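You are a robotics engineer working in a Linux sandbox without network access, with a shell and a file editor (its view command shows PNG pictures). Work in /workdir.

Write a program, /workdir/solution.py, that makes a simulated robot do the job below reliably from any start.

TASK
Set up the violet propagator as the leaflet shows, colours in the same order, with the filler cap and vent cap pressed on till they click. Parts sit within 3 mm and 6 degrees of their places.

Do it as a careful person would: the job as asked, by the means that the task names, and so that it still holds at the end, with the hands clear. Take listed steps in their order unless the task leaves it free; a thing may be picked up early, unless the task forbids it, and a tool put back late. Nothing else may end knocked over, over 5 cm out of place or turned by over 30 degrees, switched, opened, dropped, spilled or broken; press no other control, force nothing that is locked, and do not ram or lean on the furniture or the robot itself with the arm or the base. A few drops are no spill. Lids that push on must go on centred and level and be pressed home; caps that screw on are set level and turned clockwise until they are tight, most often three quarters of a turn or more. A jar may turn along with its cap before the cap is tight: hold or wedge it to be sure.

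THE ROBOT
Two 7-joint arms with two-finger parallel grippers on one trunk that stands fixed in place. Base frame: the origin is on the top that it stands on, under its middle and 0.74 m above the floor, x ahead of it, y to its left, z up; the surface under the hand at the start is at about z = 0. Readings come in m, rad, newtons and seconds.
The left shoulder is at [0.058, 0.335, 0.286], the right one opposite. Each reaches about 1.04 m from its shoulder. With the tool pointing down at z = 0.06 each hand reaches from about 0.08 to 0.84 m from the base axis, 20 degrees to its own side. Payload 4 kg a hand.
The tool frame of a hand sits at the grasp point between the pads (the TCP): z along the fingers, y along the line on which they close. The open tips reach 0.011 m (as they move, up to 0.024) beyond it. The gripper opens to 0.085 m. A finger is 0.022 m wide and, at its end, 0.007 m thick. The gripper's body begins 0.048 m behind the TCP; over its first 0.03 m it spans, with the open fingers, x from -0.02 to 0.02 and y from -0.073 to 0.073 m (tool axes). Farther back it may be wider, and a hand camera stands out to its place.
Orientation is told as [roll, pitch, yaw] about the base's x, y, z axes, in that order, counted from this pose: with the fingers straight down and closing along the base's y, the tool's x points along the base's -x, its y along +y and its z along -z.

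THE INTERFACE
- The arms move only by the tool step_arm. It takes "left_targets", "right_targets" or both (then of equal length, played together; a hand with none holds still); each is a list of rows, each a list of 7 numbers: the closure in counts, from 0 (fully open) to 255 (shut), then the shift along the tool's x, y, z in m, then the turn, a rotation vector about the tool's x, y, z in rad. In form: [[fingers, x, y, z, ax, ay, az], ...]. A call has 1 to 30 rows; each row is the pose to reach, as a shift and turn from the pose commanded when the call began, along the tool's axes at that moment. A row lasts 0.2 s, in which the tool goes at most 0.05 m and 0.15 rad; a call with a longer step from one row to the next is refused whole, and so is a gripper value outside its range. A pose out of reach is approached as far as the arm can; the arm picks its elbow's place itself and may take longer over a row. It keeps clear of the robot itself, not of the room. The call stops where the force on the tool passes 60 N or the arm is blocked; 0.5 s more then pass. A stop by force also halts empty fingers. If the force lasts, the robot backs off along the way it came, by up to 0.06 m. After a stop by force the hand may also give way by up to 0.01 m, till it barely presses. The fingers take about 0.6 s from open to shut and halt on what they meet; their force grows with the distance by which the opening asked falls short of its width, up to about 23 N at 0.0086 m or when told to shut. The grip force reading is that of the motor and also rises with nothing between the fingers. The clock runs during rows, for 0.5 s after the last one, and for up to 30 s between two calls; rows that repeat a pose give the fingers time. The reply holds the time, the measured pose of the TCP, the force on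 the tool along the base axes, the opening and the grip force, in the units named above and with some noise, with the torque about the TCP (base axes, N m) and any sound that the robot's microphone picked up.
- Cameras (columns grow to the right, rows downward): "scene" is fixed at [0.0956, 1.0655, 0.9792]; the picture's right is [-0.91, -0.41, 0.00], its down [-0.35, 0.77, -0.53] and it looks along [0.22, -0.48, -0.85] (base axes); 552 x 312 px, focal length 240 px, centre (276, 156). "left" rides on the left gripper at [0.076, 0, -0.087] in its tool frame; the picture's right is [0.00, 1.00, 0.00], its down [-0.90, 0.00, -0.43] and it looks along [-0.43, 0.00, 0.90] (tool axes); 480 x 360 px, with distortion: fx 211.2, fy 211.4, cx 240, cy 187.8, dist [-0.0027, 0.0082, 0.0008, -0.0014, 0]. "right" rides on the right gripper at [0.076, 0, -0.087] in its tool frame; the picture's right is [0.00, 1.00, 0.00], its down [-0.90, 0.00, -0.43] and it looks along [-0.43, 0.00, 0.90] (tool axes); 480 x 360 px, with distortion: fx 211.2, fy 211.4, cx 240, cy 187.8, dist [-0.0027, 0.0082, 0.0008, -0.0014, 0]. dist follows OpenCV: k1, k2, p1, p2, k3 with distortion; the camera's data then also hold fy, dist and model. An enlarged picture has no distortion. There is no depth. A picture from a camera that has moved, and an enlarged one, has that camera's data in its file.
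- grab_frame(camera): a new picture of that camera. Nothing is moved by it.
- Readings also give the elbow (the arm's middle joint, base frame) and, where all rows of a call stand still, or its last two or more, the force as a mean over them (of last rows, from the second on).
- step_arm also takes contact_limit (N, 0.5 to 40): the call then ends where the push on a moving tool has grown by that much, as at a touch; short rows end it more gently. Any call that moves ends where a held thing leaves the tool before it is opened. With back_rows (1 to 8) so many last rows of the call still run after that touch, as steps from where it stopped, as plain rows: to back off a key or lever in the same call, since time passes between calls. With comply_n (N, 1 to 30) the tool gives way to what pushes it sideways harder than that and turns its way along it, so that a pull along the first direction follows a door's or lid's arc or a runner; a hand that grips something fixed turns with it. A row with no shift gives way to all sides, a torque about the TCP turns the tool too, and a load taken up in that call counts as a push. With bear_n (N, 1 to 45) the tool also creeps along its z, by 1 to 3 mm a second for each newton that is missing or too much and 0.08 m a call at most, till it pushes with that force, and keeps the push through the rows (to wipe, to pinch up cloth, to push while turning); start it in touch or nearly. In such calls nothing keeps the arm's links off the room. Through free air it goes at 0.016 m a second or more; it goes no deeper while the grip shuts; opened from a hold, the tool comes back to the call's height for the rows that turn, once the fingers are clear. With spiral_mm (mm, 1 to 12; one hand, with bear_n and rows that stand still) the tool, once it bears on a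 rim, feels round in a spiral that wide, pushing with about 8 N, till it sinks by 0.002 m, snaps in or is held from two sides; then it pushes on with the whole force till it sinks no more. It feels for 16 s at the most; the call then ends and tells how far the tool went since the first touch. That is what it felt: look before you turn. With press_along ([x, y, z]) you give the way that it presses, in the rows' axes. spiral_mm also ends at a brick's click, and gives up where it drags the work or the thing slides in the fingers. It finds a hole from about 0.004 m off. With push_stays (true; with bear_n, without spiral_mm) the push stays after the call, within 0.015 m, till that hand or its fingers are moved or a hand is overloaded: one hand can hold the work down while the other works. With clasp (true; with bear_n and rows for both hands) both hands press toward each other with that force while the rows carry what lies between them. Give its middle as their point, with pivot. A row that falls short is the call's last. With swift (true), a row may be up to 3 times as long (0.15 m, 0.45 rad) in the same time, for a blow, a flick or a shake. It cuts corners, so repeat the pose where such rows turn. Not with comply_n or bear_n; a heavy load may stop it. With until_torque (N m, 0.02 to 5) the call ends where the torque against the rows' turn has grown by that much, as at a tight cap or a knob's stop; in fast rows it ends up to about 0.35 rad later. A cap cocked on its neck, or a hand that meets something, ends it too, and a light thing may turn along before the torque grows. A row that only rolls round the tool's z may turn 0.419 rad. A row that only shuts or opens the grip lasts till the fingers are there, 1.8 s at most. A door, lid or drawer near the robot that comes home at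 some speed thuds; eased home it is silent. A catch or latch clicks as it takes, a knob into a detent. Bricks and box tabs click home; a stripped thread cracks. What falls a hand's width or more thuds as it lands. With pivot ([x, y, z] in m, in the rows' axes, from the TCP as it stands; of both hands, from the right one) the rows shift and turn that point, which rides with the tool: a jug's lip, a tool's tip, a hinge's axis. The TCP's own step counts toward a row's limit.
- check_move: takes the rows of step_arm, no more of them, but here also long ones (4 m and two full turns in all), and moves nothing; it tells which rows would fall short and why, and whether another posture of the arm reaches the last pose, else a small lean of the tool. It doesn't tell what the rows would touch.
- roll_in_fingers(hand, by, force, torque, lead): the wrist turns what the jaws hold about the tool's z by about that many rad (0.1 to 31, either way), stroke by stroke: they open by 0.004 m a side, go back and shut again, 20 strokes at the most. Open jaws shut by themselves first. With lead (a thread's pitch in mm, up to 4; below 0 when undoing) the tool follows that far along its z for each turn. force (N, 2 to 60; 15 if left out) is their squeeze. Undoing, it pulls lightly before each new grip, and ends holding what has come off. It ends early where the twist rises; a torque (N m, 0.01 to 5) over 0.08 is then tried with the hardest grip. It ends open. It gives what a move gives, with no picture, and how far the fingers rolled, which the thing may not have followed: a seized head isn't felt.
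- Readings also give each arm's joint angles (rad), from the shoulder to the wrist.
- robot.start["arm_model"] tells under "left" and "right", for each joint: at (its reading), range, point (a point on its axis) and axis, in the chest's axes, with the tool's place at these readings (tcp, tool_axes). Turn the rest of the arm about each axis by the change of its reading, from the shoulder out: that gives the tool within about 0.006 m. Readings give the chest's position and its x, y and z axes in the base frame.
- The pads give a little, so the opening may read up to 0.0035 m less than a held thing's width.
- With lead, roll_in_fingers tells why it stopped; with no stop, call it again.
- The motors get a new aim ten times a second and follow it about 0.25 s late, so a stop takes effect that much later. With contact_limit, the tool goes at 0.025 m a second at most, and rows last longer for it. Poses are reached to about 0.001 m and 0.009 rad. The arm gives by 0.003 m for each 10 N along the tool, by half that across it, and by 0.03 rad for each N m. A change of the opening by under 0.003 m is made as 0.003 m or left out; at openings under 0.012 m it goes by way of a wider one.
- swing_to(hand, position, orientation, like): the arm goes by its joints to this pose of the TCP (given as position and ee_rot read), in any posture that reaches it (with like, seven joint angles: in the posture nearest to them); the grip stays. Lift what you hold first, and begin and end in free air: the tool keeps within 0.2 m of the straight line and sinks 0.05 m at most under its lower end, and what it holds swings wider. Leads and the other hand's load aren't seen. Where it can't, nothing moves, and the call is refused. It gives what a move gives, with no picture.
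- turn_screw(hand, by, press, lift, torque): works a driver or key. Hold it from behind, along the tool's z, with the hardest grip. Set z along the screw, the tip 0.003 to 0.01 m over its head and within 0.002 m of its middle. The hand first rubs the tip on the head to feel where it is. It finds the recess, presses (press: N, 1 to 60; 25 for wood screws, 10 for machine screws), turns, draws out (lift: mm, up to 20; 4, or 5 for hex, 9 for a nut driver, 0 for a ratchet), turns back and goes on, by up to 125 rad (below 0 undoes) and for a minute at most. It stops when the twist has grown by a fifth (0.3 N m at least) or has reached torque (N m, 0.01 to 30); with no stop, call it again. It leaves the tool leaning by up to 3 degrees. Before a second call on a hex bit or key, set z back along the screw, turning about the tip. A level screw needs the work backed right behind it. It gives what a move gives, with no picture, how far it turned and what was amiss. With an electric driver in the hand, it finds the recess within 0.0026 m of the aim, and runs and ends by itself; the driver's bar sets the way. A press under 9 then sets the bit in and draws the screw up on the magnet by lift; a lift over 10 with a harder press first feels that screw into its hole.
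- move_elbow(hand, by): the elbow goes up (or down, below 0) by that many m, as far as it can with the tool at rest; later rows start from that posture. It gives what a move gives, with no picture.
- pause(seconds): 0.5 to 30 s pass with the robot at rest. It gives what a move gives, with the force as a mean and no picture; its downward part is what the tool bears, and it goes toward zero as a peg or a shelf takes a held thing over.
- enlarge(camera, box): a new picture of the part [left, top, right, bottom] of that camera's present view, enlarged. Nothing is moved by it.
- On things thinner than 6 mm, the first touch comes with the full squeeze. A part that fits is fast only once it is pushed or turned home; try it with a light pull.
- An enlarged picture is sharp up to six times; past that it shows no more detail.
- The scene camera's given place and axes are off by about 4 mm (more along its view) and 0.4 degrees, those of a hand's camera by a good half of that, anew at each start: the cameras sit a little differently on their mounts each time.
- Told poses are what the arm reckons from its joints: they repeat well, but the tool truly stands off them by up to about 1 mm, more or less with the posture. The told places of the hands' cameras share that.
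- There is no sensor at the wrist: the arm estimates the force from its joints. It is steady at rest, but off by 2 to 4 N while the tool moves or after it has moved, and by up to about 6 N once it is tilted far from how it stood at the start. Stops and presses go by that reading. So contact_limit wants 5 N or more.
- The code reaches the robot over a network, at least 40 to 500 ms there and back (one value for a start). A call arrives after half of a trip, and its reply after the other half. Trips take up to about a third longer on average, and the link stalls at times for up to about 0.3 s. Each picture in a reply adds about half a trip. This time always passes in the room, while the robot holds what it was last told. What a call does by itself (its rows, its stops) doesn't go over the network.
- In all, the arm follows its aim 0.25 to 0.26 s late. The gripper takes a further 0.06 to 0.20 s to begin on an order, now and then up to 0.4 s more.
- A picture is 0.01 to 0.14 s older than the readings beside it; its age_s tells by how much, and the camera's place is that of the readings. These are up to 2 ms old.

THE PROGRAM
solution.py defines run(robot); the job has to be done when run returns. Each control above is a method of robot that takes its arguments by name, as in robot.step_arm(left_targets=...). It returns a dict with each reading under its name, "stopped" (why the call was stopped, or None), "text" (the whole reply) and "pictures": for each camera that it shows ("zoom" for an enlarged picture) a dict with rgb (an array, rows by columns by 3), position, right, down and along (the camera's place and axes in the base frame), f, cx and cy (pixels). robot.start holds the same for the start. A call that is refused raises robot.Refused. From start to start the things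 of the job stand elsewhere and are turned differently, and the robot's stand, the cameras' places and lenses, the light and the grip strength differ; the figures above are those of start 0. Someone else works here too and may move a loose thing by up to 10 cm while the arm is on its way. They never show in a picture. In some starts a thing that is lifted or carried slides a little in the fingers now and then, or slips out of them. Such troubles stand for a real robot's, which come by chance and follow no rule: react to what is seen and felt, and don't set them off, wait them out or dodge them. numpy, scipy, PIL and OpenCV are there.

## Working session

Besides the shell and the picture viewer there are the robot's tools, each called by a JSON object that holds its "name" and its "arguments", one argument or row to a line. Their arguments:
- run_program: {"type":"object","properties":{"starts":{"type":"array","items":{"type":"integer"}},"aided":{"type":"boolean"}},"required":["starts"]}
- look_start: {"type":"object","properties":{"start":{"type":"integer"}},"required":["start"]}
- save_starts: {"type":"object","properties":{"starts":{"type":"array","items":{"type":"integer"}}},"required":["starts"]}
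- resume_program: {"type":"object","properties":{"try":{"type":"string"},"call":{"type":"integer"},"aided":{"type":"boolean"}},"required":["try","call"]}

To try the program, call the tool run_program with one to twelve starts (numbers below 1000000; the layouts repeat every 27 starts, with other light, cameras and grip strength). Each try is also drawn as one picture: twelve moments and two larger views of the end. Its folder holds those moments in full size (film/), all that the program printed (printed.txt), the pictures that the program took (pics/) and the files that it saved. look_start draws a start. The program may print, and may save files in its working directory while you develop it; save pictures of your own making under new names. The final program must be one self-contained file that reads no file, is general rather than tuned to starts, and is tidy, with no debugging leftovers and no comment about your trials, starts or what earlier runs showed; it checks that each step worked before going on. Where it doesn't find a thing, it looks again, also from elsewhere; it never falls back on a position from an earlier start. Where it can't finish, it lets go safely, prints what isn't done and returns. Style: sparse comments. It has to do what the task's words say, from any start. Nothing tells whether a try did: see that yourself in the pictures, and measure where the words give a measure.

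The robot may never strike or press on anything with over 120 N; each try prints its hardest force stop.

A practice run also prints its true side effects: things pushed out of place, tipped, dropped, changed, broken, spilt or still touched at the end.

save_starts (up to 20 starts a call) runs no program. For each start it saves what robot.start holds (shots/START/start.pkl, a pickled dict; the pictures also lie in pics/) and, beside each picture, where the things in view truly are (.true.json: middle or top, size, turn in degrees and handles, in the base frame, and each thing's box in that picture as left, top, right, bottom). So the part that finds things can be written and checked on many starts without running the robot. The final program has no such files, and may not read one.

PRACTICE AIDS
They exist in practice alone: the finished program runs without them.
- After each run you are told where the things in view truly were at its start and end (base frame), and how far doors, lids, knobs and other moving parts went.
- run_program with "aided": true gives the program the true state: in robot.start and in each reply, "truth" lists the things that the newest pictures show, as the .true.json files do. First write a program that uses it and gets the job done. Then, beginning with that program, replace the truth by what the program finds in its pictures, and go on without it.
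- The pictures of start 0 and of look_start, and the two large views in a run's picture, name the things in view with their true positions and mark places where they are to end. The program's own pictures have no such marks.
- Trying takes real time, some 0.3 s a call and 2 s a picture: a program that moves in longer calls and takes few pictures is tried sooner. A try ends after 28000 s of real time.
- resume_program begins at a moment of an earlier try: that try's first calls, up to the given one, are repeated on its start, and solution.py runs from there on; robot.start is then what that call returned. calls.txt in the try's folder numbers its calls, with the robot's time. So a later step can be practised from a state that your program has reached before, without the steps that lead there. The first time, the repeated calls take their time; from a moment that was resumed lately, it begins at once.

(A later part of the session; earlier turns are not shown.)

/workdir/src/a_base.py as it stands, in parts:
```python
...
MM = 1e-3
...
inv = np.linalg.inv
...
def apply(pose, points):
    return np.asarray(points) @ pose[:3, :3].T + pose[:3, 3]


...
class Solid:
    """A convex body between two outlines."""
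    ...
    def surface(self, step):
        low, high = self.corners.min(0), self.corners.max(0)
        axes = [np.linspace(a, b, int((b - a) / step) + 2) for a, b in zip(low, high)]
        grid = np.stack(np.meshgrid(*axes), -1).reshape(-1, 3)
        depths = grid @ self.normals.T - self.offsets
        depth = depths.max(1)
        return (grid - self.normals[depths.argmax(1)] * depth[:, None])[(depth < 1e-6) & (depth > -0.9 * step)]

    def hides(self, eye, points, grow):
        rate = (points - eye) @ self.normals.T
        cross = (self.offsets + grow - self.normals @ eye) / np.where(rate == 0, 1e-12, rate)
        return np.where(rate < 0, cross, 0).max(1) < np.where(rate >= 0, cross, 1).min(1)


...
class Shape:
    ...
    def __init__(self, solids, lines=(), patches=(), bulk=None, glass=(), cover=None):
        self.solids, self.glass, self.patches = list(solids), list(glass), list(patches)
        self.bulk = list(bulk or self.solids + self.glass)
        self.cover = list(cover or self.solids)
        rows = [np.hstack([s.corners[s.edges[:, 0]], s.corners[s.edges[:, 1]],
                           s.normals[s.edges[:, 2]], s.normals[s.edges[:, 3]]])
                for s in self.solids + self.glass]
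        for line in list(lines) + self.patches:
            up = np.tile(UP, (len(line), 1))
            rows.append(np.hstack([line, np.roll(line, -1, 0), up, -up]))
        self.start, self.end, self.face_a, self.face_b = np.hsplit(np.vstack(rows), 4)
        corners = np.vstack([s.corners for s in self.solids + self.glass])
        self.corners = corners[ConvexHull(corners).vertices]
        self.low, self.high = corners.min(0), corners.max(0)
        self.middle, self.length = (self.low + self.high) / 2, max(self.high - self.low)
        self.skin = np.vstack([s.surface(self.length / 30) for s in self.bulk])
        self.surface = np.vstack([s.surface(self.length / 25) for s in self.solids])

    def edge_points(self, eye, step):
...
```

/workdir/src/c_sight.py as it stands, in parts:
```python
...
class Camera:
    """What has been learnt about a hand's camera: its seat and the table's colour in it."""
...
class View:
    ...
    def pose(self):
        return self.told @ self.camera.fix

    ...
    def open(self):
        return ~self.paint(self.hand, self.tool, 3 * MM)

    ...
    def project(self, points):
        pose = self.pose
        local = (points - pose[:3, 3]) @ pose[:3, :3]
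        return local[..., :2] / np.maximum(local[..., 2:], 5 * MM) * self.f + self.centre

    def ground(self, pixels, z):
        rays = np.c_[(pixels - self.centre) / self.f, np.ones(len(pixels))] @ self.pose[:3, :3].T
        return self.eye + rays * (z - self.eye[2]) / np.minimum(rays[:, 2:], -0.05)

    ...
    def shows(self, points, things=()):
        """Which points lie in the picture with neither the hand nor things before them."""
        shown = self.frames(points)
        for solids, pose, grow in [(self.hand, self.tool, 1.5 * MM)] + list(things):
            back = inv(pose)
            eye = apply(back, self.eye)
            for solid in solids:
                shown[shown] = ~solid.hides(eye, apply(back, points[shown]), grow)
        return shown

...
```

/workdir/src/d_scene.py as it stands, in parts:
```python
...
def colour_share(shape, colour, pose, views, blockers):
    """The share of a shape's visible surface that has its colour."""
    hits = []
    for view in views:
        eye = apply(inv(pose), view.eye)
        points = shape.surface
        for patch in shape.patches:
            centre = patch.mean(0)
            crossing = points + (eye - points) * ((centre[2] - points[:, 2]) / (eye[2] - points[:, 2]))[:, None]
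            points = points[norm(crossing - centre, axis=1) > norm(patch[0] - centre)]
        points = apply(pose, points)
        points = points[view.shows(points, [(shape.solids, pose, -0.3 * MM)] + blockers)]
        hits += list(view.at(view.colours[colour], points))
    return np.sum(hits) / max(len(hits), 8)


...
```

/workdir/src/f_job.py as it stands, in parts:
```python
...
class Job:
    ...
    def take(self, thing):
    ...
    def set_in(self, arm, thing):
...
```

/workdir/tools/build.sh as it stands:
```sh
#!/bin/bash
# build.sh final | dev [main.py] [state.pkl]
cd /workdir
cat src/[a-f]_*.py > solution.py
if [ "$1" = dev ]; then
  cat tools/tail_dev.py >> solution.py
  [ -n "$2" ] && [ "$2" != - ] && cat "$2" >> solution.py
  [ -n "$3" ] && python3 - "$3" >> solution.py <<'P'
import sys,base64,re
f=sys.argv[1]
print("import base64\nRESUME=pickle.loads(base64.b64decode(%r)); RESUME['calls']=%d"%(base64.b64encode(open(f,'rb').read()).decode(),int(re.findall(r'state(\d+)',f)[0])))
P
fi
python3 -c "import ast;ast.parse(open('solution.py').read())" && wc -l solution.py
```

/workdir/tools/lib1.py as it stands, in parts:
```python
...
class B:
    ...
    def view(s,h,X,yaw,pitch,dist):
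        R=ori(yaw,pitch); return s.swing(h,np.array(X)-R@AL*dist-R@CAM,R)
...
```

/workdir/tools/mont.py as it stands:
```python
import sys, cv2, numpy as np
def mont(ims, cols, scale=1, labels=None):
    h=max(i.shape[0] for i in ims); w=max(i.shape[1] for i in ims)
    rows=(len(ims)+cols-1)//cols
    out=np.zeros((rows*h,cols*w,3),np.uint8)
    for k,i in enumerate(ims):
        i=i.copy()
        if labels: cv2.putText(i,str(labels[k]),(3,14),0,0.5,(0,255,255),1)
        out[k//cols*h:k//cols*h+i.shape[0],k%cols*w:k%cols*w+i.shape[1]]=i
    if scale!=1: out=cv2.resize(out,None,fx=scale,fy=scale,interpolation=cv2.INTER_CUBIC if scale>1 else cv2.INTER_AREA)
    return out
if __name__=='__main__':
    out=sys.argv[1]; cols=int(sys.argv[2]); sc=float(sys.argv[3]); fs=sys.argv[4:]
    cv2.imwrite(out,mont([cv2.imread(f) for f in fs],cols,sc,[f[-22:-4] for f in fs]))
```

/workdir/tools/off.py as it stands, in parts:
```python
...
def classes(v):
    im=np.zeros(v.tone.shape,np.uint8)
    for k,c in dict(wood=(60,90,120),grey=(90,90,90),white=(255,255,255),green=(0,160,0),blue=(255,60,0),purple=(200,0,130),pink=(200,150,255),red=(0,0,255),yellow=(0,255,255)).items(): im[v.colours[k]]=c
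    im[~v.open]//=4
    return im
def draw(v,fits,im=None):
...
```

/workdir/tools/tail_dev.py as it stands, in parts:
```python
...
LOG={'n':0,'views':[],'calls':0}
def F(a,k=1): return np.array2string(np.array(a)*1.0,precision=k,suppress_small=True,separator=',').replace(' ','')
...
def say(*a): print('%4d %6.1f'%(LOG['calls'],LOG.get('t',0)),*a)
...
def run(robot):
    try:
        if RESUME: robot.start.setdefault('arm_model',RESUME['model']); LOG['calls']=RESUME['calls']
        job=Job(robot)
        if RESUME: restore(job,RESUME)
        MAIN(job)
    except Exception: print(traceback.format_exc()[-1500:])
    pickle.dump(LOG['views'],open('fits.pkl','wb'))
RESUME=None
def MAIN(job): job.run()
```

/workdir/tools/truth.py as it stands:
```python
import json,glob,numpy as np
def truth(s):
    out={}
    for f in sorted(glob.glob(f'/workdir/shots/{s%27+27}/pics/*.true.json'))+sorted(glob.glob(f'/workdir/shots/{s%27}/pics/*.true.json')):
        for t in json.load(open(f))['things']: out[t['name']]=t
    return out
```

```bash
cd /workdir; cat src/f_job.py tools/tail_dev.py tools/off.py
```

```text
# ---------------------------------------------------------------- the job

PITCHES = (0, 0.15, -0.15, 0.3, -0.3, 0.45, -0.45, 0.6, -0.6, 0.75, -0.75)


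class Job:
    def __init__(self, robot):
        self.robot, self.scene = robot, Scene()
        self.arms = [Arm(robot, "left"), Arm(robot, "right")]
        self.survey_views = []
        for arm in self.arms:
            self.scene.visited += [arm.body(arm.joints)[:, :2], ring(*arm.kin.shoulder[:2] / MM, 200, 0)[:, :2]]

    def other(self, arm):
        return self.arms[arm is self.arms[0]]

    def room(self, arm, *left_out):
        return Room(self.scene, arm, self.other(arm), left_out + (arm.held,))

    def parking(self, arm):
        bearing = 1.1 * (arm.name == "left")
        return tool(arm.kin.around(bearing, 0.22, 0.45), bearing + np.pi + np.copysign(1.5, arm.kin.side))

    def park(self, arm):
        if gap(arm.pose, self.parking(arm)) > 0.02:
            self.room(arm).travel(self.parking(arm))

    # ------------------------------------------------------------ finding things

    def sweep(self, arm):
        """Pictures from all round an arm's foot."""
        views, bearings = [], np.radians([95, 63, 31, -1, -30, -58]) * arm.kin.side
        stops = [(bearing, 0.05) for bearing in np.linspace(bearings[-1], bearings[0], 5)]
        for bearing, pitch in stops + [(bearing, 0.75) for bearing in bearings]:
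            pose = tool(arm.kin.around(bearing, 0.31, 0.36), bearing + np.pi, pitch)
            self.scene.visited.append(apply(pose, hand_points(85)[::50])[:, :2])
            try:
                self.room(arm).travel(pose)
                views.append(arm.look())
            except Trouble:
                self.scene.visited.pop()
        spots = np.mgrid[0.1:0.4:0.01, -0.3:0.3:0.01, 0:1].reshape(3, -1).T + arm.kin.shoulder * (0, 1, 0)
        arm.camera.learn_table(views, spots)
        return views

    def survey(self):
        scene, arm = self.scene, self.arms[0]
        self.park(self.other(arm))
        self.survey_views = views = self.sweep(arm)
        scene.leaflets = leaflets_among(raised_points(views))
        centre = np.array([0.3, 0.35, 0])
        for thing in scene.things.values():
            if thing.shape not in (LABEL, STAND):
                fits = scene.search(thing, views, centre, 0.85)
                if fits:
                    scene.place(thing, fits[0].pose)
        scene.search_labels(views, centre, 0.85)
        scene.search_clutter(views, [cone(*each.kin.shoulder[:2] / MM, 55, 0, 55, 340) for each in self.arms])
        scene["trough"].rides = "trough"
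        self.calibrate(arm)
        self.find_front(arm)
        self.read_labels(arm)

    def calibrate(self, arm):
        """Fits the camera's seat on the hand to views of the holder from three sides."""
        holder, views, yaws = self.scene["holder"], [], []
        for _ in range(3):
            room = self.room(arm)
            room.travel(room.viewpoint(holder.middle, 0.22, lambda pose: sum(
                2 * max(0, np.cos(yaw_of(pose) - yaw)) for yaw in yaws)))
            yaws.append(yaw_of(arm.pose))
            views += [arm.look(), arm.look(apply(holder.pose, rect(0, 0, 75, 45, 40)))]
        fit = Fit(HOLDER, holder.pose, (0.02, 0.02, 0.2 * MM, 0.001, 0.001, 0.2), self.scene.blockers(holder, holder.pose),
                  flat(*holder.pose[:2, 3], holder.foot, yaw_of(holder.pose)))
        settle([fit], views, 6 * MM, arm.camera)
        self.scene.place(holder, fit.pose)
        arm.camera.calibrated = True

    def find_front(self, arm):
        """Turns the trough's frame so that its white plate is on the -y side."""
        trough, room = self.scene["trough"], self.room(arm)

        def slant(pose):
            sight = apply(inv(trough.pose) @ pose, MOUNT[:3, 3]) - (0, 0, 0.02)
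            return 4 * abs(0.7 - abs(sight[1]) / norm(sight)) + 2 * abs(sight[0]) / norm(sight)

        room.travel(room.viewpoint(trough.middle, 0.3, slant))
        view = arm.look(trough.corners)
        self.scene.place(trough, self.scene.fit(trough, trough.pose, [view], 5 * MM).pose)
        if apply(inv(trough.pose), view.eye)[1] > 0:
            trough.pose = trough.pose @ flat(0, 0, 0, np.pi)
        plate = apply(trough.pose, np.mgrid[-24:25:4, -60.5:-60, 15:28:3].reshape(3, -1).T * MM)
        plate = plate[view.shows(plate, self.scene.blockers(trough, trough.pose))]
        if np.mean(view.at(view.colours["green"], plate)) > 0.6:
            trough.pose = trough.pose @ flat(0, 0, 0, np.pi)

    def read_labels(self, arm):
        stand, room = self.scene["stand"], self.room(arm)

        def slant(pose):
            sight = apply(inv(stand.pose) @ pose, MOUNT[:3, 3]) - (0, 0, 0.04)
            return 4 * abs(0.6 - abs(sight[1]) / norm(sight)) + 2 * abs(sight[0]) / norm(sight)

        room.travel(room.viewpoint(stand.middle + UP * 0.03, 0.25, slant))
        self.scene.search_labels([arm.look(apply(stand.pose, rect(0, 0, 140, 50, 40)))], stand.middle, 0.2)

    def follow(self, arm, thing, focus):
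        """Measures a thing afresh from where the hand is; tells whether it has been moved."""
        scene, before = self.scene, thing.pose
        views = [arm.look(), arm.look(focus)]
        fit = scene.fit(thing, thing.pose, views, 4 * MM)
        if fit.support < 0.45 or fit.colour < 0.3:
            fits = scene.search(thing, views[:1], thing.middle, 0.15)
            if not fits or fits[0].support < 0.45:
                raise Trouble(f"the {thing.name} is not where it was")
            fit = fits[0]
        scene.place(thing, fit.pose)
        return gap(before, thing.pose) > 8 * MM

    # ------------------------------------------------------------ taking a part

    def options(self, room, thing, pose, grasp, lift):
        widths = [thing.width * MM, thing.width * MM + 6 * MM]
        tools = [pose @ flat(0, 0, 0, angle) @ grasp for angle in thing.alike]
        rated = [(*room.rate(each, widths, lift), each) for each in tools]
        return [entry for entry in rated if entry[0] < np.inf]

    def plan(self, thing, goal):
        """The arm, and the tool's pose on the thing, that best take it to goal."""
        best, plan = np.inf, None
        for arm in self.arms:
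            other = self.other(arm)
            joints, other.joints = other.joints, other.kin.posture(self.parking(other))
            room = self.room(arm, thing)
            other.joints = joints
            for pitch, yaw in itertools.product(PITCHES, thing.grasps):
                base = 2.5 * abs(pitch) - 0.7 * pitch + 3 * (arm.name == "right") + 2 * np.cos(yaw) ** 2 * (thing.shape is DOME)
                if base >= best:
                    continue
                grasp = thing.grasp(yaw, pitch)
                picks = self.options(room, thing, thing.pose, grasp, self.overhead(thing))
                puts = picks and self.options(room, thing, goal, grasp, thing.clear * MM)
                for (pick_cost, start, pick), (put_cost, end, _) in itertools.product(picks, puts):
                    cost = base + pick_cost + put_cost + 0.15 * abs(end[6] - start[6]) + 0.08 * abs(start[6] - arm.joints[6])
                    if cost < best:
                        best, plan = cost, (arm, inv(thing.pose) @ pick)
        return plan

    @staticmethod
    def overhead(thing):
        return thing.shape.high[2] - thing.pinch[2] * MM + 0.022

    def take(self, thing):
        for _ in range(4):
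            plan = self.plan(thing, self.scene.seat(thing))
            if not plan:
                raise Trouble(f"no arm can bring the {thing.name} to its place")
            arm, grasp = plan
            self.park(self.other(arm))
            if not arm.camera.calibrated:
                self.sweep(arm)
                self.calibrate(arm)
            room = self.room(arm, thing)
            spread = next((extra for extra in (0.02, 0.014, 0.01)
                           if room.rate(thing.pose @ grasp, [thing.width * MM + extra], 0)[0] < 3), 0.006)
            arm.open_to(thing.width * MM + spread)
            self.room(arm).travel(shifted(thing.pose @ grasp, UP * self.overhead(thing)))
            pinch = apply(thing.pose, np.array(thing.pinch) * MM)
            if not self.follow(arm, thing, pinch + (thing.corners - pinch).clip(-0.06, 0.06) * 1.2):
                break
        else:
            raise Trouble(f"the {thing.name} does not stay in one place")
        target = thing.pose @ grasp
        arm.go(shifted(target, UP * (self.overhead(thing) - 0.012)))
        arm.go(target, 0.005, contact_limit=8)
        if arm.stopped:
            arm.rise(self.overhead(thing))
            raise Trouble(f"the fingers met something on the way to the {thing.name}")
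        arm.open_to(0)
        if not -4.5 * MM < arm.width - thing.width * MM < 2 * MM or arm.width < 0.8 * MM:
            arm.open_to(thing.width * MM + spread)
            arm.rise(self.overhead(thing))
            raise Trouble(f"the fingers missed the {thing.name}")
        arm.held, arm.grip, thing.rides = thing, inv(arm.pose) @ thing.pose, None
        arm.grip[1, 3] -= apply(arm.grip, np.array(thing.pinch) * MM)[1]
        arm.rise(0.035, 0.008)
        self.check_grip(arm, [arm.look(apply(arm.pose @ arm.grip, thing.shape.corners))], 3 * MM)
        return arm

    def check_grip(self, arm, views, reach):
        """Measures how the held part sits in the fingers."""
        thing, hand = arm.held, views[-1].tool
        pose = hand @ arm.grip
        give = (1 * MM, 1 * MM, 1 * MM, 0.01, 0.01, 0.01) if thing.shape is LABEL else (3 * MM, 2 * MM, 3 * MM, 0.02, 0.08, 0.03)
        fit = self.scene.fit(thing, pose, views, reach, give, rest=pose, axes=hand[:3, :3])
        arm.grip, thing.pose = inv(hand) @ fit.pose, fit.pose
        return fit

    # ------------------------------------------------------------ setting it in

    def bring(self, arm, thing):
        """Carries the part over its seat; gives the turn at which it is to go in."""
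        scene, support = self.scene, self.scene[thing.support]
        for _ in range(4):
            room = self.room(arm)
            options = self.options(room, thing, scene.seat(thing), inv(arm.grip), thing.clear * MM)
            if not options:
                raise Trouble(f"the {thing.name} cannot be set in as it is held")
            target = min(options, key=lambda entry: entry[0] + 0.15 * abs(entry[1][6] - arm.joints[6]))[2]
            turned = inv(scene.seat(thing)) @ target @ arm.grip
            room.travel(shifted(target, UP * thing.clear * MM))
            thing.pose = arm.pose @ arm.grip
            if not self.follow(arm, support, self.focus(arm, thing)):
                return turned
        raise Trouble(f"the {support.name} does not stay in one place")

    def focus(self, arm, thing):
        seat = self.scene.seat(thing)
        around = apply(seat, thing.shape.corners + np.sign(thing.shape.corners) * (0.012, 0.012, 0))
        return np.vstack([around[around[:, 2] < seat[2, 3] + (thing.entry + 2) * MM],
                          apply(arm.pose @ arm.grip, thing.shape.corners)])

    def line_up(self, arm, thing, turned):
        """Steps down to just over the seat, correcting by what the camera shows."""
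        scene, support = self.scene, self.scene[thing.support]
        for attempt in range(5):
            view = arm.look(self.focus(arm, thing))
            self.check_grip(arm, [view], 2 * MM)
            scene.place(support, scene.fit(support, support.pose, [view], 2 * MM).pose)
            seat = scene.seat(thing) @ turned
            foot = thing.shape.corners[thing.shape.corners[:, 2] < 1 * MM]
            off = apply(inv(seat) @ thing.pose, foot) - foot
            height = off[:, 2].min()
            if height < (thing.entry + 4) * MM and np.all(np.abs(off[:, :2]).max(0) < np.array(thing.play) * MM):
                break
            lower = height - 2.5 * MM if (thing.entry + 0.5) * MM < height < (thing.entry + 6) * MM else (thing.entry + 2.5) * MM
            arm.step(inv(view.tool) @ shifted(seat, UP * lower) @ inv(arm.grip), 0.006)
        else:
            height = lower
        return height

    def set_in(self, arm, thing):
        turned = self.bring(arm, thing)
        height = self.line_up(arm, thing, turned)
        floor = arm.pose[2, 3] - height
        if height > 0.02:
            arm.rise(0.008 - height, 0.004, contact_limit=6)
        if not arm.stopped:
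            arm.rise(floor - 4 * MM - arm.pose[2, 3], 0.0012, contact_limit=6)
        if thing.press:
            arm.rise(-0.016, 0.0012, contact_limit=thing.press)
        thing.pose = arm.pose @ arm.grip
        arm.open_to(thing.width * MM + 8 * MM)
        arm.held, thing.rides = None, "trough"
        arm.rise(self.overhead(thing), 0.01)
        view = arm.look(thing.corners)
        fit = self.scene.fit(thing, self.scene.seat(thing) @ turned, [view], 3 * MM, (3 * MM,) * 3 + (0.05,) * 3,
                             rest=self.scene.seat(thing) @ turned)
        thing.pose, thing.foot = fit.pose, self.scene[thing.support].foot + thing.seat[2] * MM

    def run(self):
        self.survey()
        for thing in self.scene.things.values():
            if thing.support:
                self.set_in(self.take(thing), thing)
        for arm in self.arms:
            self.park(arm)


def run(robot):
    Job(robot).run()


# ======== development only ========
import pickle, os, time, traceback
LOG={'n':0,'views':[],'calls':0}
def F(a,k=1): return np.array2string(np.array(a)*1.0,precision=k,suppress_small=True,separator=',').replace(' ','')
def PD(a,b):
    d=inv(a)@b; return F(d[:3,3]/MM)+F(np.degrees(turn_of(d)))
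def say(*a): print('%4d %6.1f'%(LOG['calls'],LOG.get('t',0)),*a)
_note=Arm.note
def note(s,r):
    _note(s,r); LOG['t']=r['t']
Arm.note=note
_call=Arm.call
def call(s,control,**k):
    p0=s.pose
    try: _call(s,control,**k)
    except Trouble as e: say('   REFUSED',e); raise
    finally: LOG['calls']+=1
    opts={a:b for a,b in k.items() if a not in('left_targets','right_targets','hand','position','orientation','like')}
    snd=[l for l in s.text.splitlines() if any(w in l.lower() for w in ('click','thud','sound','heard','crack'))]
    if opts or s.stopped or snd: say('   ',s.name[0],control,opts,'moved',F((s.pose-p0)[:3,3]/MM),'z %.1f'%(s.pose[2,3]/MM),'F',F(s.force),'w %.1f'%(s.width/MM),(s.stopped or '')[:110],*snd)
Arm.call=call
_look=Arm.look
def look(s,points=None):
    v=_look(s,points); LOG['calls']+=1; v.id=LOG['calls']; return v
Arm.look=look
_vinit=View.__init__
def vinit(s,picture,camera,width):
    _vinit(s,picture,camera,width); s.raw=(picture,width)
View.__init__=vinit
_settle=settle
def settle(fits,views,reach,camera=None):
    p0=[f.pose for f in fits]; r=_settle(fits,views,reach,camera)
    if len(views)<8:
        for f,p in zip(fits,p0): LOG['views'].append(([v.id for v in views],[v.raw for v in views],views[0].camera.fix.copy(),views[0].camera.table,[k for k,x in globals().items() if x is f.shape][0],p,f.pose,f.rest,f.firmness,reach,f.blockers and [([x.corners for x in b[0]],b[1],b[2]) for b in f.blockers]))
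    if camera: say('  calib',F(camera.fix[:3,3]/MM),F(turn_of(camera.fix)*1e3),'sup %.2f'%fits[0].support)
    return r
_fit=Scene.fit
def fit(s,thing,pose,views,*a,**k):
    f=_fit(s,thing,pose,views,*a,**k)
    if len(views)<8:
        rel=' seat '+PD(s.seat(thing),f.pose) if thing.support and s[thing.support].pose is not None and gap(s.seat(thing),f.pose)<.09 else ''
        say('  fit#%d'%(len(LOG['views'])-1),thing.name,'sup %.2f col %.2f'%(f.support,f.colour),'at',F(f.pose[:3,3]/MM),'%.1f'%np.degrees(yaw_of(f.pose)),'chg',PD(pose,f.pose),rel)
    return f
Scene.fit=fit
_plan=Job.plan
def plan(s,thing,goal):
    t=time.process_time(); p=_plan(s,thing,goal)
    say('PLAN',thing.name,p and (p[0].name,'yaw %.0f'%np.degrees(yaw_of(thing.pose@p[1])),'tilt %.0f'%(180-np.degrees(tilt_of(p[1])))),'%.1fs'%(time.process_time()-t))
    return p
Job.plan=plan
def wrap_state(name):
    old=getattr(Job,name)
    def new(s,*a,**k):
        r=old(s,*a,**k)
        st=dict(things={n:{k:getattr(t,k) for k in ('pose','rides','foot')} for n,t in s.scene.things.items()},scene={k:getattr(s.scene,k) for k in ('leaflets','clutter','visited')},
            arms=[dict(cam=vars(a.camera),closure=a.closure,held=a.held and a.held.name,grip=a.grip) for a in s.arms],model=s.robot.start.get('arm_model'))
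        pickle.dump(st,open('state%03d.pkl'%LOG['calls'],'wb')); say('STATE after',name,*[x.name for x in a if isinstance(x,Thing)])
        return r
    setattr(Job,name,new)
for _n in ('survey','take','set_in'): wrap_state(_n)
def restore(job,st):
    for n,d in st['things'].items(): vars(job.scene[n]).update(d)
    vars(job.scene).update(st['scene'])
    for a,d in zip(job.arms,st['arms']):
        vars(a.camera).update(d['cam']); a.closure=d['closure']; a.held=d['held'] and job.scene[d['held']]; a.grip=d['grip']
def run(robot):
    try:
        if RESUME: robot.start.setdefault('arm_model',RESUME['model']); LOG['calls']=RESUME['calls']
        job=Job(robot)
        if RESUME: restore(job,RESUME)
        MAIN(job)
    except Exception: print(traceback.format_exc()[-1500:])
    pickle.dump(LOG['views'],open('fits.pkl','wb'))
RESUME=None
def MAIN(job): job.run()
import sys,pickle,glob,os
sys.path.insert(0,'/workdir/tools')
from truth import truth
from mont import mont
for f in sorted(glob.glob('/workdir/src/[a-f]_*.py')): exec(compile(open(f).read(),f,'exec'),globals())
SURV=[0,4,7,9,12,16,21,23,24,25]
NAMES={'trough':'water trough','holder':'pot holder','dome':'clear dome','filler cap':'filler cap','vent cap':'vent cap',**{c+' pot':c+' pot' for c in ORDER},**{c+' label':c+' plant label' for c in ORDER}}
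def tpose(t): return flat(*t['centre'][:2],t['foot_top_z'][0],np.radians(t['yaw']))
def survey(s): return pickle.load(open(glob.glob(f'/workdir/runs/*_start{s}/survey.pkl')[-1],'rb'))
def load_views(s):
    m,c,log=survey(s); cam=Camera(); V=[View(p,cam,OPEN) for p in log]
    g=np.mgrid[0.1:0.45:0.01,0.1:0.7:0.01].reshape(2,-1).T; cam.learn_table(V,np.c_[g,0*g[:,0]])
    return cam,V
def bgr(v,gain=None):
    a=(v.tone**2-4)[...,::-1]
    return np.clip(a*(gain or 140/np.percentile(a,75)),0,255).astype(np.uint8).copy()
def classes(v):
    im=np.zeros(v.tone.shape,np.uint8)
    for k,c in dict(wood=(60,90,120),grey=(90,90,90),white=(255,255,255),green=(0,160,0),blue=(255,60,0),purple=(200,0,130),pink=(200,150,255),red=(0,0,255),yellow=(0,255,255)).items(): im[v.colours[k]]=c
    im[~v.open]//=4
    return im
def draw(v,fits,im=None):
    im=bgr(v) if im is None else im
    for f in fits:
        d=norm(f.pose[:3,3]-v.eye)
        p,a=f.shape.edge_points(apply(inv(f.pose),v.eye),max(5*d/v.f,.5*MM)); p=apply(f.pose,p)
        p=p[v.shows(p,[(f.shape.solids,f.pose,-.1*MM)]+f.blockers)]
        for u in v.project(p): cv2.circle(im,tuple(np.round(u*16).astype(int)),11,(255,255,0),-1,cv2.LINE_AA,4)
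    return im
```

```bash
cd /workdir; tools/build.sh dev
```

```text
1401 solution.py
```

{"name": "run_program", "arguments": {
  "starts": [1]
}}

```text
start 1: the program ran to its end; ended at 113 s after 61 calls; force stops 0; side effects: vp deck is still touched; picture: runs/012_start1/film.png
truly, at the start (base frame, m): water trough middle [0.444, 0.39, 0.024], turned -89.0 degrees; pot holder middle [0.417, 0.658, 0.034], turned -179.0 degrees; pink pot middle [0.174, 0.441, 0.037], turned 70.0 degrees; pink plant label middle [0.401, 0.104, 0.03], turned -58.0 degrees; blue pot middle [0.27, 0.04, 0.037], turned 159.0 degrees; blue plant label middle [0.359, 0.172, 0.03], turned -58.0 degrees; yellow pot middle [0.237, 0.146, 0.037], turned -20.0 degrees; yellow plant label middle [0.422, 0.07, 0.03], turned -58.0 degrees; purple pot middle [0.283, 0.227, 0.037], turned 18.0 degrees; purple plant label middle [0.379, 0.137, 0.03], turned -58.0 degrees; clear dome middle [0.274, 0.796, 0.048], turned -176.0 degrees; filler cap middle [0.308, 0.518, 0.008], turned 129.0 degrees; vent cap middle [0.326, 0.358, 0.007], turned 165.0 degrees; label stand middle [0.39, 0.121, 0.011], turned -58.0 degrees; hanger hook middle [0.395, -0.185, 0.071], turned -90.0 degrees; propagator leaflet middle [0.624, 0.334, 0.133], turned -90.0 degrees
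truly, at the end (base frame, m): water trough middle [0.444, 0.39, 0.024], turned -89.0 degrees; pot holder middle [0.446, 0.391, 0.105], turned 91.0 degrees; pink pot middle [0.174, 0.441, 0.037], turned 70.0 degrees; pink plant label middle [0.401, 0.104, 0.03], turned -58.0 degrees; blue pot middle [0.27, 0.04, 0.037], turned 159.0 degrees; blue plant label middle [0.359, 0.172, 0.03], turned -58.0 degrees; yellow pot middle [0.237, 0.146, 0.037], turned -20.0 degrees; yellow plant label middle [0.422, 0.07, 0.03], turned -58.0 degrees; purple pot middle [0.283, 0.227, 0.037], turned 18.0 degrees; purple plant label middle [0.379, 0.137, 0.03], turned -58.0 degrees; clear dome middle [0.274, 0.796, 0.048], turned -176.0 degrees; filler cap middle [0.308, 0.518, 0.008], turned 129.0 degrees; vent cap middle [0.326, 0.358, 0.007], turned 165.0 degrees; propagator leaflet middle [0.624, 0.334, 0.133], turned -90.0 degrees; label stand middle [0.39, 0.121, 0.011], turned -58.0 degrees; hanger hook middle [0.395, -0.185, 0.071], turned -90.0 degrees
  39   80.3   calib [-1.,2.,-0.5] [-1.6,1.6,-0.7] sup 0.81
  42   86.1   fit#1 trough sup 0.60 col 0.78 at [446.4,391.2,-1.1] 91.4 chg [0.7,0.8,1.][-0.2,-0.,-0.2] 
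  45   90.7 STATE after survey
  45   90.7 PLAN holder ('left', 'yaw -88', 'tilt 0') 0.1s
  50   97.4   fit#2 holder sup 0.83 col 0.85 at [417.,657.6,0.4] -178.3 chg [-0.1,-0.1,0.2][-0.1,-0.1,-0.] 
  52  100.9     l step_arm {'contact_limit': 8} moved [-0.6,0.4,-32.1] z 69.7 F [-0.5,0.3,1.] w 27.5 
  55  103.8   fit#3 holder sup 0.89 col 0.71 at [418.,658.9,35.1] -177.8 chg [0.1,-0.6,0.1][0.1,-0.,0.2] 
  55  103.8 STATE after take holder
  60  112.4   fit#4 trough sup 0.84 col 0.44 at [444.7,389.8,-0.4] 91.5 chg [-1.3,1.7,0.6][-0.1,0.,0.1] 
  61  112.4   fit#5 holder sup 0.89 col 0.73 at [447.4,391.3,72.4] 91.7 chg [0.,-0.2,0.2][-0.2,-0.1,0.1]  seat [1.4,-2.6,69.8][0.1,-0.2,0.2]
  61  112.4   fit#6 trough sup 0.83 col 0.46 at [444.7,389.9,0.2] 91.5 chg [0.1,0.1,0.6][0.,-0.,0.] 
Traceback (most recent call last):
  File "solution.py", line 1397, in run
    MAIN(job)
    ~~~~^^^^^
  File "solution.py", line 1401, in MAIN
    def MAIN(job): job.run()
                   ~~~~~~~^^
  File "solution.py", line 1318, in run
    self.set_in(self.take(thing), thing)
    ~~~~~~~~~~~^^^^^^^^^^^^^^^^^^^^^^^^^
  File "solution.py", line 1380, in new
    r=old(s,*a,**k)
  File "solution.py", line 1297, in set_in
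    height = self.line_up(arm, thing, turned)
  File "solution.py", line 1286, in line_up
    height = off[:, 2].min()
ValueError: zero-size array to reduction operation minimum which has no identity
```

```bash
cd /workdir; sed -i 's/foot = thing.shape.corners\[thing.shape.corners\[:, 2\] < 1 \* MM\]/foot = thing.shape.corners[thing.shape.corners[:, 2] < thing.shape.low[2] + 1 * MM]/' src/f_job.py; ls runs/012_start1; tools/build.sh dev - runs/012_start1/state055.pkl; head -70 runs/012_start1/calls.txt | cut -c1-150 | tail -25
```

```text
calls.txt
film
film.png
fits.pkl
pics
printed.txt
solution.py
state045.pkl
state055.pkl
1403 solution.py
37 80.3 s swing_to
38 80.5 s enlarge
39 80.7 s enlarge
40 85.1 s swing_to
41 86.1 s step_arm
42 86.2 s enlarge
43 87.7 s step_arm
44 90.7 s swing_to
45 90.9 s enlarge
46 92.8 s step_arm
47 95.1 s swing_to
48 97.4 s swing_to
49 97.6 s enlarge
50 97.8 s enlarge
51 98.8 s step_arm
52 100.9 s step_arm
53 102.1 s step_arm
54 103.8 s step_arm
55 103.9 s enlarge
56 106.3 s swing_to
57 110.1 s swing_to
58 112.4 s swing_to
59 112.5 s enlarge
60 112.7 s enlarge
61 113.0 s enlarge
```

{"name": "resume_program", "arguments": {
  "try": "012_start1",
  "call": 55
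}}

```text
start 1: the program ran to its end; ended at 149 s after 23 calls; force stops 0; side effects: vp deck is still touched; picture: runs/013_start1/film.png
truly, at the start (base frame, m): water trough middle [0.444, 0.39, 0.024], turned -89.0 degrees; pot holder middle [0.417, 0.658, 0.034], turned -179.0 degrees; pink pot middle [0.174, 0.441, 0.037], turned 70.0 degrees; pink plant label middle [0.401, 0.104, 0.03], turned -58.0 degrees; blue pot middle [0.27, 0.04, 0.037], turned 159.0 degrees; blue plant label middle [0.359, 0.172, 0.03], turned -58.0 degrees; yellow pot middle [0.237, 0.146, 0.037], turned -20.0 degrees; yellow plant label middle [0.422, 0.07, 0.03], turned -58.0 degrees; purple pot middle [0.283, 0.227, 0.037], turned 18.0 degrees; purple plant label middle [0.379, 0.137, 0.03], turned -58.0 degrees; clear dome middle [0.274, 0.796, 0.048], turned -176.0 degrees; filler cap middle [0.308, 0.518, 0.008], turned 129.0 degrees; vent cap middle [0.326, 0.358, 0.007], turned 165.0 degrees; label stand middle [0.39, 0.121, 0.011], turned -58.0 degrees; hanger hook middle [0.395, -0.185, 0.071], turned -90.0 degrees; propagator leaflet middle [0.624, 0.334, 0.133], turned -90.0 degrees
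truly, at the end (base frame, m): water trough middle [0.444, 0.39, 0.024], turned -89.0 degrees; pot holder middle [0.221, 0.617, 0.166], turned 67.0 degrees; pink pot middle [0.174, 0.441, 0.037], turned 70.0 degrees; pink plant label middle [0.401, 0.104, 0.03], turned -58.0 degrees; blue pot middle [0.27, 0.04, 0.037], turned 159.0 degrees; blue plant label middle [0.359, 0.172, 0.03], turned -58.0 degrees; yellow pot middle [0.237, 0.146, 0.037], turned -20.0 degrees; yellow plant label middle [0.422, 0.07, 0.03], turned -58.0 degrees; purple pot middle [0.283, 0.227, 0.037], turned 18.0 degrees; purple plant label middle [0.379, 0.137, 0.03], turned -58.0 degrees; clear dome middle [0.274, 0.796, 0.048], turned -176.0 degrees; filler cap middle [0.308, 0.518, 0.008], turned 129.0 degrees; vent cap middle [0.326, 0.358, 0.007], turned 165.0 degrees; hanger hook middle [0.395, -0.185, 0.071], turned -90.0 degrees
.1,0.1] 41.4 chg [2.6,-2.1,0.1][0.,-0.,0.] 
  69  126.2   fit#13 purple pot sup 0.49 col 0.06 at [283.5,228.4,1.7] 134.8 chg [-3.1,-2.1,1.7][0.1,0.,1.1] 
  69  126.2   fit#14 purple pot sup 0.18 col 0.07 at [271.2,241.9,1.6] 137.3 chg [-0.8,-0.7,1.6][0.,-0.,0.] 
  69  126.2   fit#15 filler cap sup 0.00 col 0.00 at [174.4,444.2,0.] 165.4 chg [-0.,0.,0.][0.,0.,-0.] 
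  69  126.2   fit#16 filler cap sup 0.25 col 0.16 at [307.6,519.2,0.7] 61.8 chg [-2.,0.2,0.7][-0.,0.,0.1] 
  69  126.2   fit#17 dome sup 0.52 col 1.00 at [274.1,800.2,-1.] 4.0 chg [-0.5,-2.1,-1.][0.2,0.,-0.] 
  69  126.2   fit#18 vent cap sup 0.46 col 0.64 at [288.7,-193.7,0.6] 68.4 chg [4.5,2.5,0.6][-0.1,0.,0.4] 
  69  126.2   fit#19 vent cap sup 0.43 col 0.25 at [326.1,356.4,-2.7] 130.1 chg [1.1,-3.2,-2.7][-0.2,-0.1,-0.8] 
  69  126.2   fit#20 vent cap sup 0.34 col 0.13 at [545.3,310.,-1.9] 88.9 chg [2.7,-3.8,-1.9][0.,-0.,-1.] 
  77  148.4    REFUSED a move of the left arm was refused: it found no way there; nothing moved
l last):
  File "solution.py", line 1397, in run
    MAIN(job)
    ~~~~^^^^^
  File "solution.py", line 1401, in MAIN
    def MAIN(job): job.run()
                   ~~~~~~~^^
  File "solution.py", line 1315, in run
    self.survey()
    ~~~~~~~~~~~^^
  File "solution.py", line 1380, in new
    r=old(s,*a,**k)
  File "solution.py", line 1113, in survey
    self.calibrate(arm)
    ~~~~~~~~~~~~~~^^^^^
  File "solution.py", line 1122, in calibrate
    room.travel(room.viewpoint(holder.middle, 0.22, lambda pose: sum(
    ~~~~~~~~~~~^^^^^^^^^^^^^^^^^^^^^^^^^^^^^^^^^^^^^^^^^^^^^^^^^^^^^^
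        2 * max(0, np.cos(yaw_of(pose) - yaw)) for yaw in yaws)))
        ^^^^^^^^^^^^^^^^^^^^^^^^^^^^^^^^^^^^^^^^^^^^^^^^^^^^^^^^^
  File "solution.py", line 1036, in travel
    arm.swing(arm.kin.forward(joints)[0], joints)
    ~~~~~~~~~^^^^^^^^^^^^^^^^^^^^^^^^^^^^^^^^^^^^
  File "solution.py", line 350, in swing
    self.call("swing_to", hand=self.name, position=pose[:3, 3].tolist(), orientation=angles.tolist(),
    ~~~~~~~~~^^^^^^^^^^^^^^^^^^^^^^^^^^^^^^^^^^^^^^^^^^^^^^^^^^^^^^^^^^^^^^^^^^^^^^^^^^^^^^^^^^^^^^^^
              like=joints.tolist())
              ^^^^^^^^^^^^^^^^^^^^^
  File "solution.py", line 1341, in call
    try: _call(s,control,**k)
         ~~~~~^^^^^^^^^^^^^^^
  File "solution.py", line 331, in call
    raise Trouble(f"a move of the {self.name} arm was refused: {refusal}") from None
<run_path>.Trouble: a move of the left arm was refused: it found no way there; nothing moved
```

```bash
cd /workdir; python3 - <<'P'
s=open('tools/tail_dev.py').read()
s=s.replace("def say(*a): print('%4d %6.1f'%(LOG['calls'],LOG.get('t',0)),*a)","LOGF=open('log.txt','w')\ndef say(*a): print('%4d %6.1f'%(LOG['calls'],LOG.get('t',0)),*a,file=LOGF,flush=True)")
s=s.replace("except Trouble as e: say('   REFUSED',e); raise","except Trouble as e: say('   REFUSED',e,F(s.joints,2),k.get('like') and F(k['like'],2),F(s.pose[:3,3],3),k.get('position') and F(k['position'],3)); raise")
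s=s.replace("except Exception: print(traceback.format_exc()[-1500:])","except Exception: say(traceback.format_exc()); print(traceback.format_exc()[-300:])")
s=s.replace("def MAIN(job): job.run()","""def MAIN(job):
    if not RESUME: return job.run()
    for thing in job.scene.things.values():
        if thing.support and thing.rides!='trough':
            arm=next((a for a in job.arms if a.held is thing),None) or job.take(thing)
            job.set_in(arm,thing)""")
open('tools/tail_dev.py','w').write(s)
P
tools/build.sh dev - runs/012_start1/state055.pkl; tail -3 runs/013_start1/calls.txt
```

```text
1409 solution.py
75 146.8 s enlarge
76 147.0 s enlarge
77 148.4 s step_arm
```

{"name": "resume_program", "arguments": {
  "try": "012_start1",
  "call": 55
}}

```text
start 1: the program ran to its end; ended at 113 s after 5 calls; force stops 0; side effects: vp deck is still touched; picture: runs/014_start1/film.png
truly, at the start (base frame, m): water trough middle [0.444, 0.39, 0.024], turned -89.0 degrees; pot holder middle [0.417, 0.658, 0.034], turned -179.0 degrees; pink pot middle [0.174, 0.441, 0.037], turned 70.0 degrees; pink plant label middle [0.401, 0.104, 0.03], turned -58.0 degrees; blue pot middle [0.27, 0.04, 0.037], turned 159.0 degrees; blue plant label middle [0.359, 0.172, 0.03], turned -58.0 degrees; yellow pot middle [0.237, 0.146, 0.037], turned -20.0 degrees; yellow plant label middle [0.422, 0.07, 0.03], turned -58.0 degrees; purple pot middle [0.283, 0.227, 0.037], turned 18.0 degrees; purple plant label middle [0.379, 0.137, 0.03], turned -58.0 degrees; clear dome middle [0.274, 0.796, 0.048], turned -176.0 degrees; filler cap middle [0.308, 0.518, 0.008], turned 129.0 degrees; vent cap middle [0.326, 0.358, 0.007], turned 165.0 degrees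; label stand middle [0.39, 0.121, 0.011], turned -58.0 degrees; hanger hook middle [0.395, -0.185, 0.071], turned -90.0 degrees; propagator leaflet middle [0.624, 0.334, 0.133], turned -90.0 degrees
truly, at the end (base frame, m): water trough middle [0.444, 0.39, 0.024], turned -89.0 degrees; pot holder middle [0.446, 0.391, 0.105], turned 91.0 degrees; pink pot middle [0.174, 0.441, 0.037], turned 70.0 degrees; pink plant label middle [0.401, 0.104, 0.03], turned -58.0 degrees; blue pot middle [0.27, 0.04, 0.037], turned 159.0 degrees; blue plant label middle [0.359, 0.172, 0.03], turned -58.0 degrees; yellow pot middle [0.237, 0.146, 0.037], turned -20.0 degrees; yellow plant label middle [0.422, 0.07, 0.03], turned -58.0 degrees; purple pot middle [0.283, 0.227, 0.037], turned 18.0 degrees; purple plant label middle [0.379, 0.137, 0.03], turned -58.0 degrees; clear dome middle [0.274, 0.796, 0.048], turned -176.0 degrees; filler cap middle [0.308, 0.518, 0.008], turned 129.0 degrees; vent cap middle [0.326, 0.358, 0.007], turned 165.0 degrees; propagator leaflet middle [0.624, 0.334, 0.133], turned -90.0 degrees; label stand middle [0.39, 0.121, 0.011], turned -58.0 degrees; hanger hook middle [0.395, -0.185, 0.071], turned -90.0 degrees
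ion.py", line 1381, in new
    r=old(s,*a,**k)
  File "solution.py", line 1296, in set_in
    turned = self.bring(arm, thing)
  File "solution.py", line 1261, in bring
    raise Trouble(f"the {thing.name} cannot be set in as it is held")
<run_path>.Trouble: the holder cannot be set in as it is held
```

```bash
cd /workdir; cat runs/014_start1/log.txt | head -20; cat runs/014_start1/calls.txt | tail -7
```

```text
  60  112.3   fit#0 trough sup 0.73 col 0.03 at [445.5,390.,-0.8] 91.4 chg [-1.2,0.9,0.3][-0.7,0.1,-0.] 
  60  112.3   fit#1 trough sup 0.73 col 0.06 at [554.6,391.6,0.8] 91.6 chg [0.6,-1.,0.8][0.,-0.,0.1] 
  60  112.3 Traceback (most recent call last):
  File "solution.py", line 1398, in run
    MAIN(job)
    ~~~~^^^^^
  File "solution.py", line 1407, in MAIN
    job.set_in(arm,thing)
    ~~~~~~~~~~^^^^^^^^^^^
  File "solution.py", line 1381, in new
    r=old(s,*a,**k)
  File "solution.py", line 1296, in set_in
    turned = self.bring(arm, thing)
  File "solution.py", line 1261, in bring
    raise Trouble(f"the {thing.name} cannot be set in as it is held")
<run_path>.Trouble: the holder cannot be set in as it is held

54 103.8 s step_arm
55 103.9 s enlarge
56 106.2 s swing_to
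57 110.0 s swing_to
58 112.3 s swing_to
59 112.4 s enlarge
60 112.6 s enlarge
```

```bash
cd /workdir; ls runs/014_start1/pics runs/012_start1/pics | tr '\n' ' '; cat tools/mont.py; cat > tools/fitview.py <<'P'
"""fitview.py run k [k...] : draws logged fits -> v/f.png"""
import sys
from off import *
def load(run):
    return pickle.load(open(glob.glob(f'/workdir/runs/{run}*/fits.pkl')[0],'rb'))
def mk(entry):
    ids,raws,fix,table,name,p0,p1,rest,firm,reach,bl=entry
    cam=Camera(); cam.fix,cam.table=fix,table
    V=[View(p,cam,w) for p,w in raws]
    B=[([Solid(c[:len(c)//2],c[len(c)//2:]) for c in cs],pose,g) for cs,pose,g in bl or []]
    f=Fit(globals()[name],p1,(1,)*6,B,rest); f.firmness=firm; f.start=p0; f.reach=reach
    return V,f
if __name__=='__main__':
    L=load(sys.argv[1]); ims=[]
    for k in sys.argv[2:]:
        c=k.endswith('c'); V,f=mk(L[int(k.rstrip('c'))])
        for v in V: ims.append(cv2.resize(draw(v,[f],classes(v) if c else None),(640,480)))
    while len(ims)%2 and len(ims)>1: ims.append(ims[0]*0)
    cv2.imwrite('/workdir/v/f.png',np.vstack([np.hstack(ims[i:i+2]) for i in range(0,len(ims),2)]))
P
cd tools; python3 fitview.py 014 0 0c
```

```text
runs/012_start1/pics: 000_left.json 000_left.png 000_right.json 000_right.png 000_scene.json 000_scene.png 010_zoom.json 010_zoom.png 012_zoom.json 012_zoom.png 014_zoom.json 014_zoom.png 018_zoom.json 018_zoom.png 021_zoom.json 021_zoom.png 023_zoom.json 023_zoom.png 026_zoom.json 026_zoom.png 028_zoom.json 028_zoom.png 030_zoom.json 030_zoom.png 033_zoom.json 033_zoom.png 035_zoom.json 035_zoom.png 040_zoom.json 040_zoom.png 041_zoom.json 041_zoom.png 044_zoom.json 044_zoom.png 045_zoom.json 045_zoom.png 048_zoom.json 048_zoom.png 049_zoom.json 049_zoom.png 053_zoom.json 053_zoom.png 056_zoom.json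 056_zoom.png 061_zoom.json 061_zoom.png 062_zoom.json 062_zoom.png 068_zoom.json 068_zoom.png 074_zoom.json 074_zoom.png 075_zoom.json 075_zoom.png 076_zoom.json 076_zoom.png  runs/014_start1/pics: 070_zoom.json 070_zoom.png 075_zoom.json 075_zoom.png 076_zoom.json 076_zoom.png import sys, cv2, numpy as np
def mont(ims, cols, scale=1, labels=None):
    h=max(i.shape[0] for i in ims); w=max(i.shape[1] for i in ims)
    rows=(len(ims)+cols-1)//cols
    out=np.zeros((rows*h,cols*w,3),np.uint8)
    for k,i in enumerate(ims):
        i=i.copy()
        if labels: cv2.putText(i,str(labels[k]),(3,14),0,0.5,(0,255,255),1)
        out[k//cols*h:k//cols*h+i.shape[0],k%cols*w:k%cols*w+i.shape[1]]=i
    if scale!=1: out=cv2.resize(out,None,fx=scale,fy=scale,interpolation=cv2.INTER_CUBIC if scale>1 else cv2.INTER_AREA)
    return out
if __name__=='__main__':
    out=sys.argv[1]; cols=int(sys.argv[2]); sc=float(sys.argv[3]); fs=sys.argv[4:]
    cv2.imwrite(out,mont([cv2.imread(f) for f in fs],cols,sc,[f[-22:-4] for f in fs]))
```

View /workdir/v/f.png

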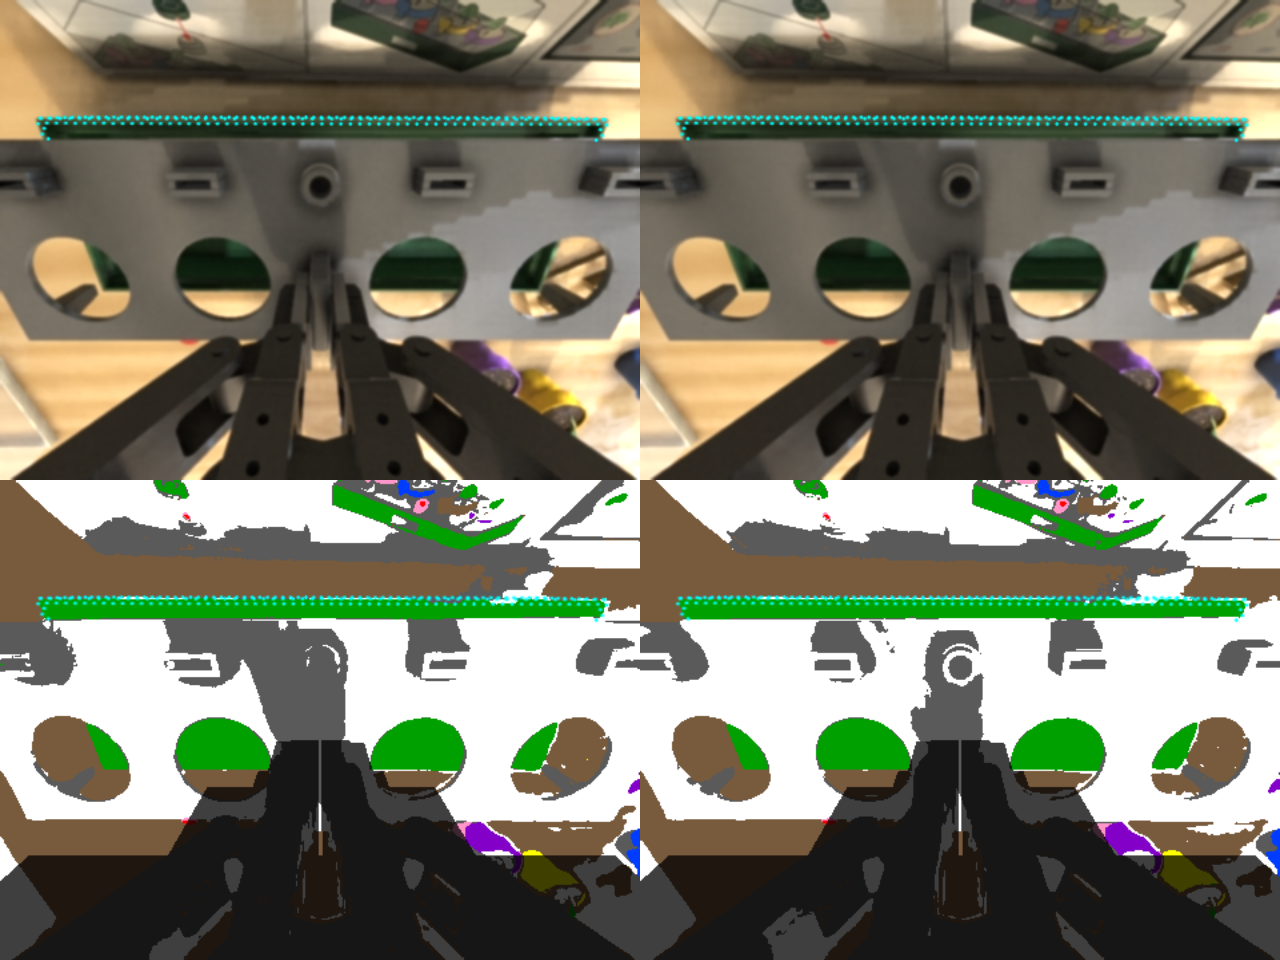

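```bash
cd /workdir; python3 - <<'P'
s=open('src/a_base.py').read()
s=s.replace('''    def hides(self, eye, points, grow):
        rate = (points - eye) @ self.normals.T
        cross = (self.offsets + grow - self.normals @ eye) / np.where(rate == 0, 1e-12, rate)
        return np.where(rate < 0, cross, 0).max(1) < np.where(rate >= 0, cross, 1).min(1)
''','''    def entry(self, eye, points, grow=0.0):
        """At which part of the way from eye to each point the body is met; 1 where it is not."""
        rate = (points - eye) @ self.normals.T
        cross = (self.offsets + grow - self.normals @ eye) / np.where(rate == 0, 1e-12, rate)
        near = np.where(rate < 0, cross, 0).max(1)
        return np.where(near < np.where(rate >= 0, cross, 1).min(1), near, 1)
''')
s=s.replace('''        self.surface = np.vstack([s.surface(self.length / 25) for s in self.solids])
''','')
open('src/a_base.py','w').write(s)
s=open('src/c_sight.py').read()
s=s.replace("shown[shown] = ~solid.hides(eye, apply(back, points[shown]), grow)","shown[shown] = solid.entry(eye, apply(back, points[shown]), grow) == 1")
open('src/c_sight.py','w').write(s)
s=open('src/d_scene.py').read()
s=s.replace('''        eye = apply(inv(pose), view.eye)
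        points = shape.surface
        for patch''','''        outline = np.clip(view.project(apply(pose, shape.corners)), 0, view.size - 1)
        pixels = np.stack(np.meshgrid(*np.linspace(outline.min(0), outline.max(0), 32)[1:-1].T), -1).reshape(-1, 2)
        eye, ends = apply(inv(pose), view.eye), apply(inv(pose), view.ground(pixels, -0.05))
        part = np.min([solid.entry(eye, ends) for solid in shape.solids], 0)
        points = (eye + (ends - eye) * part[:, None])[part < 1]
        for patch''')
s=s.replace("points = points[view.shows(points, [(shape.solids, pose, -0.3 * MM)] + blockers)]","points = points[view.shows(points, blockers)]")
open('src/d_scene.py','w').write(s)
P
grep -n "hides\|\.surface" src/*.py; tools/build.sh dev - runs/012_start1/state055.pkl
```

```text
src/a_base.py:159:        self.skin = np.vstack([s.surface(self.length / 30) for s in self.bulk])
src/a_base.py:238:    return np.vstack([solid.surface((3 if k < 4 else 7) * MM) for k, solid in enumerate(hand_solids(width))])
1413 solution.py
```

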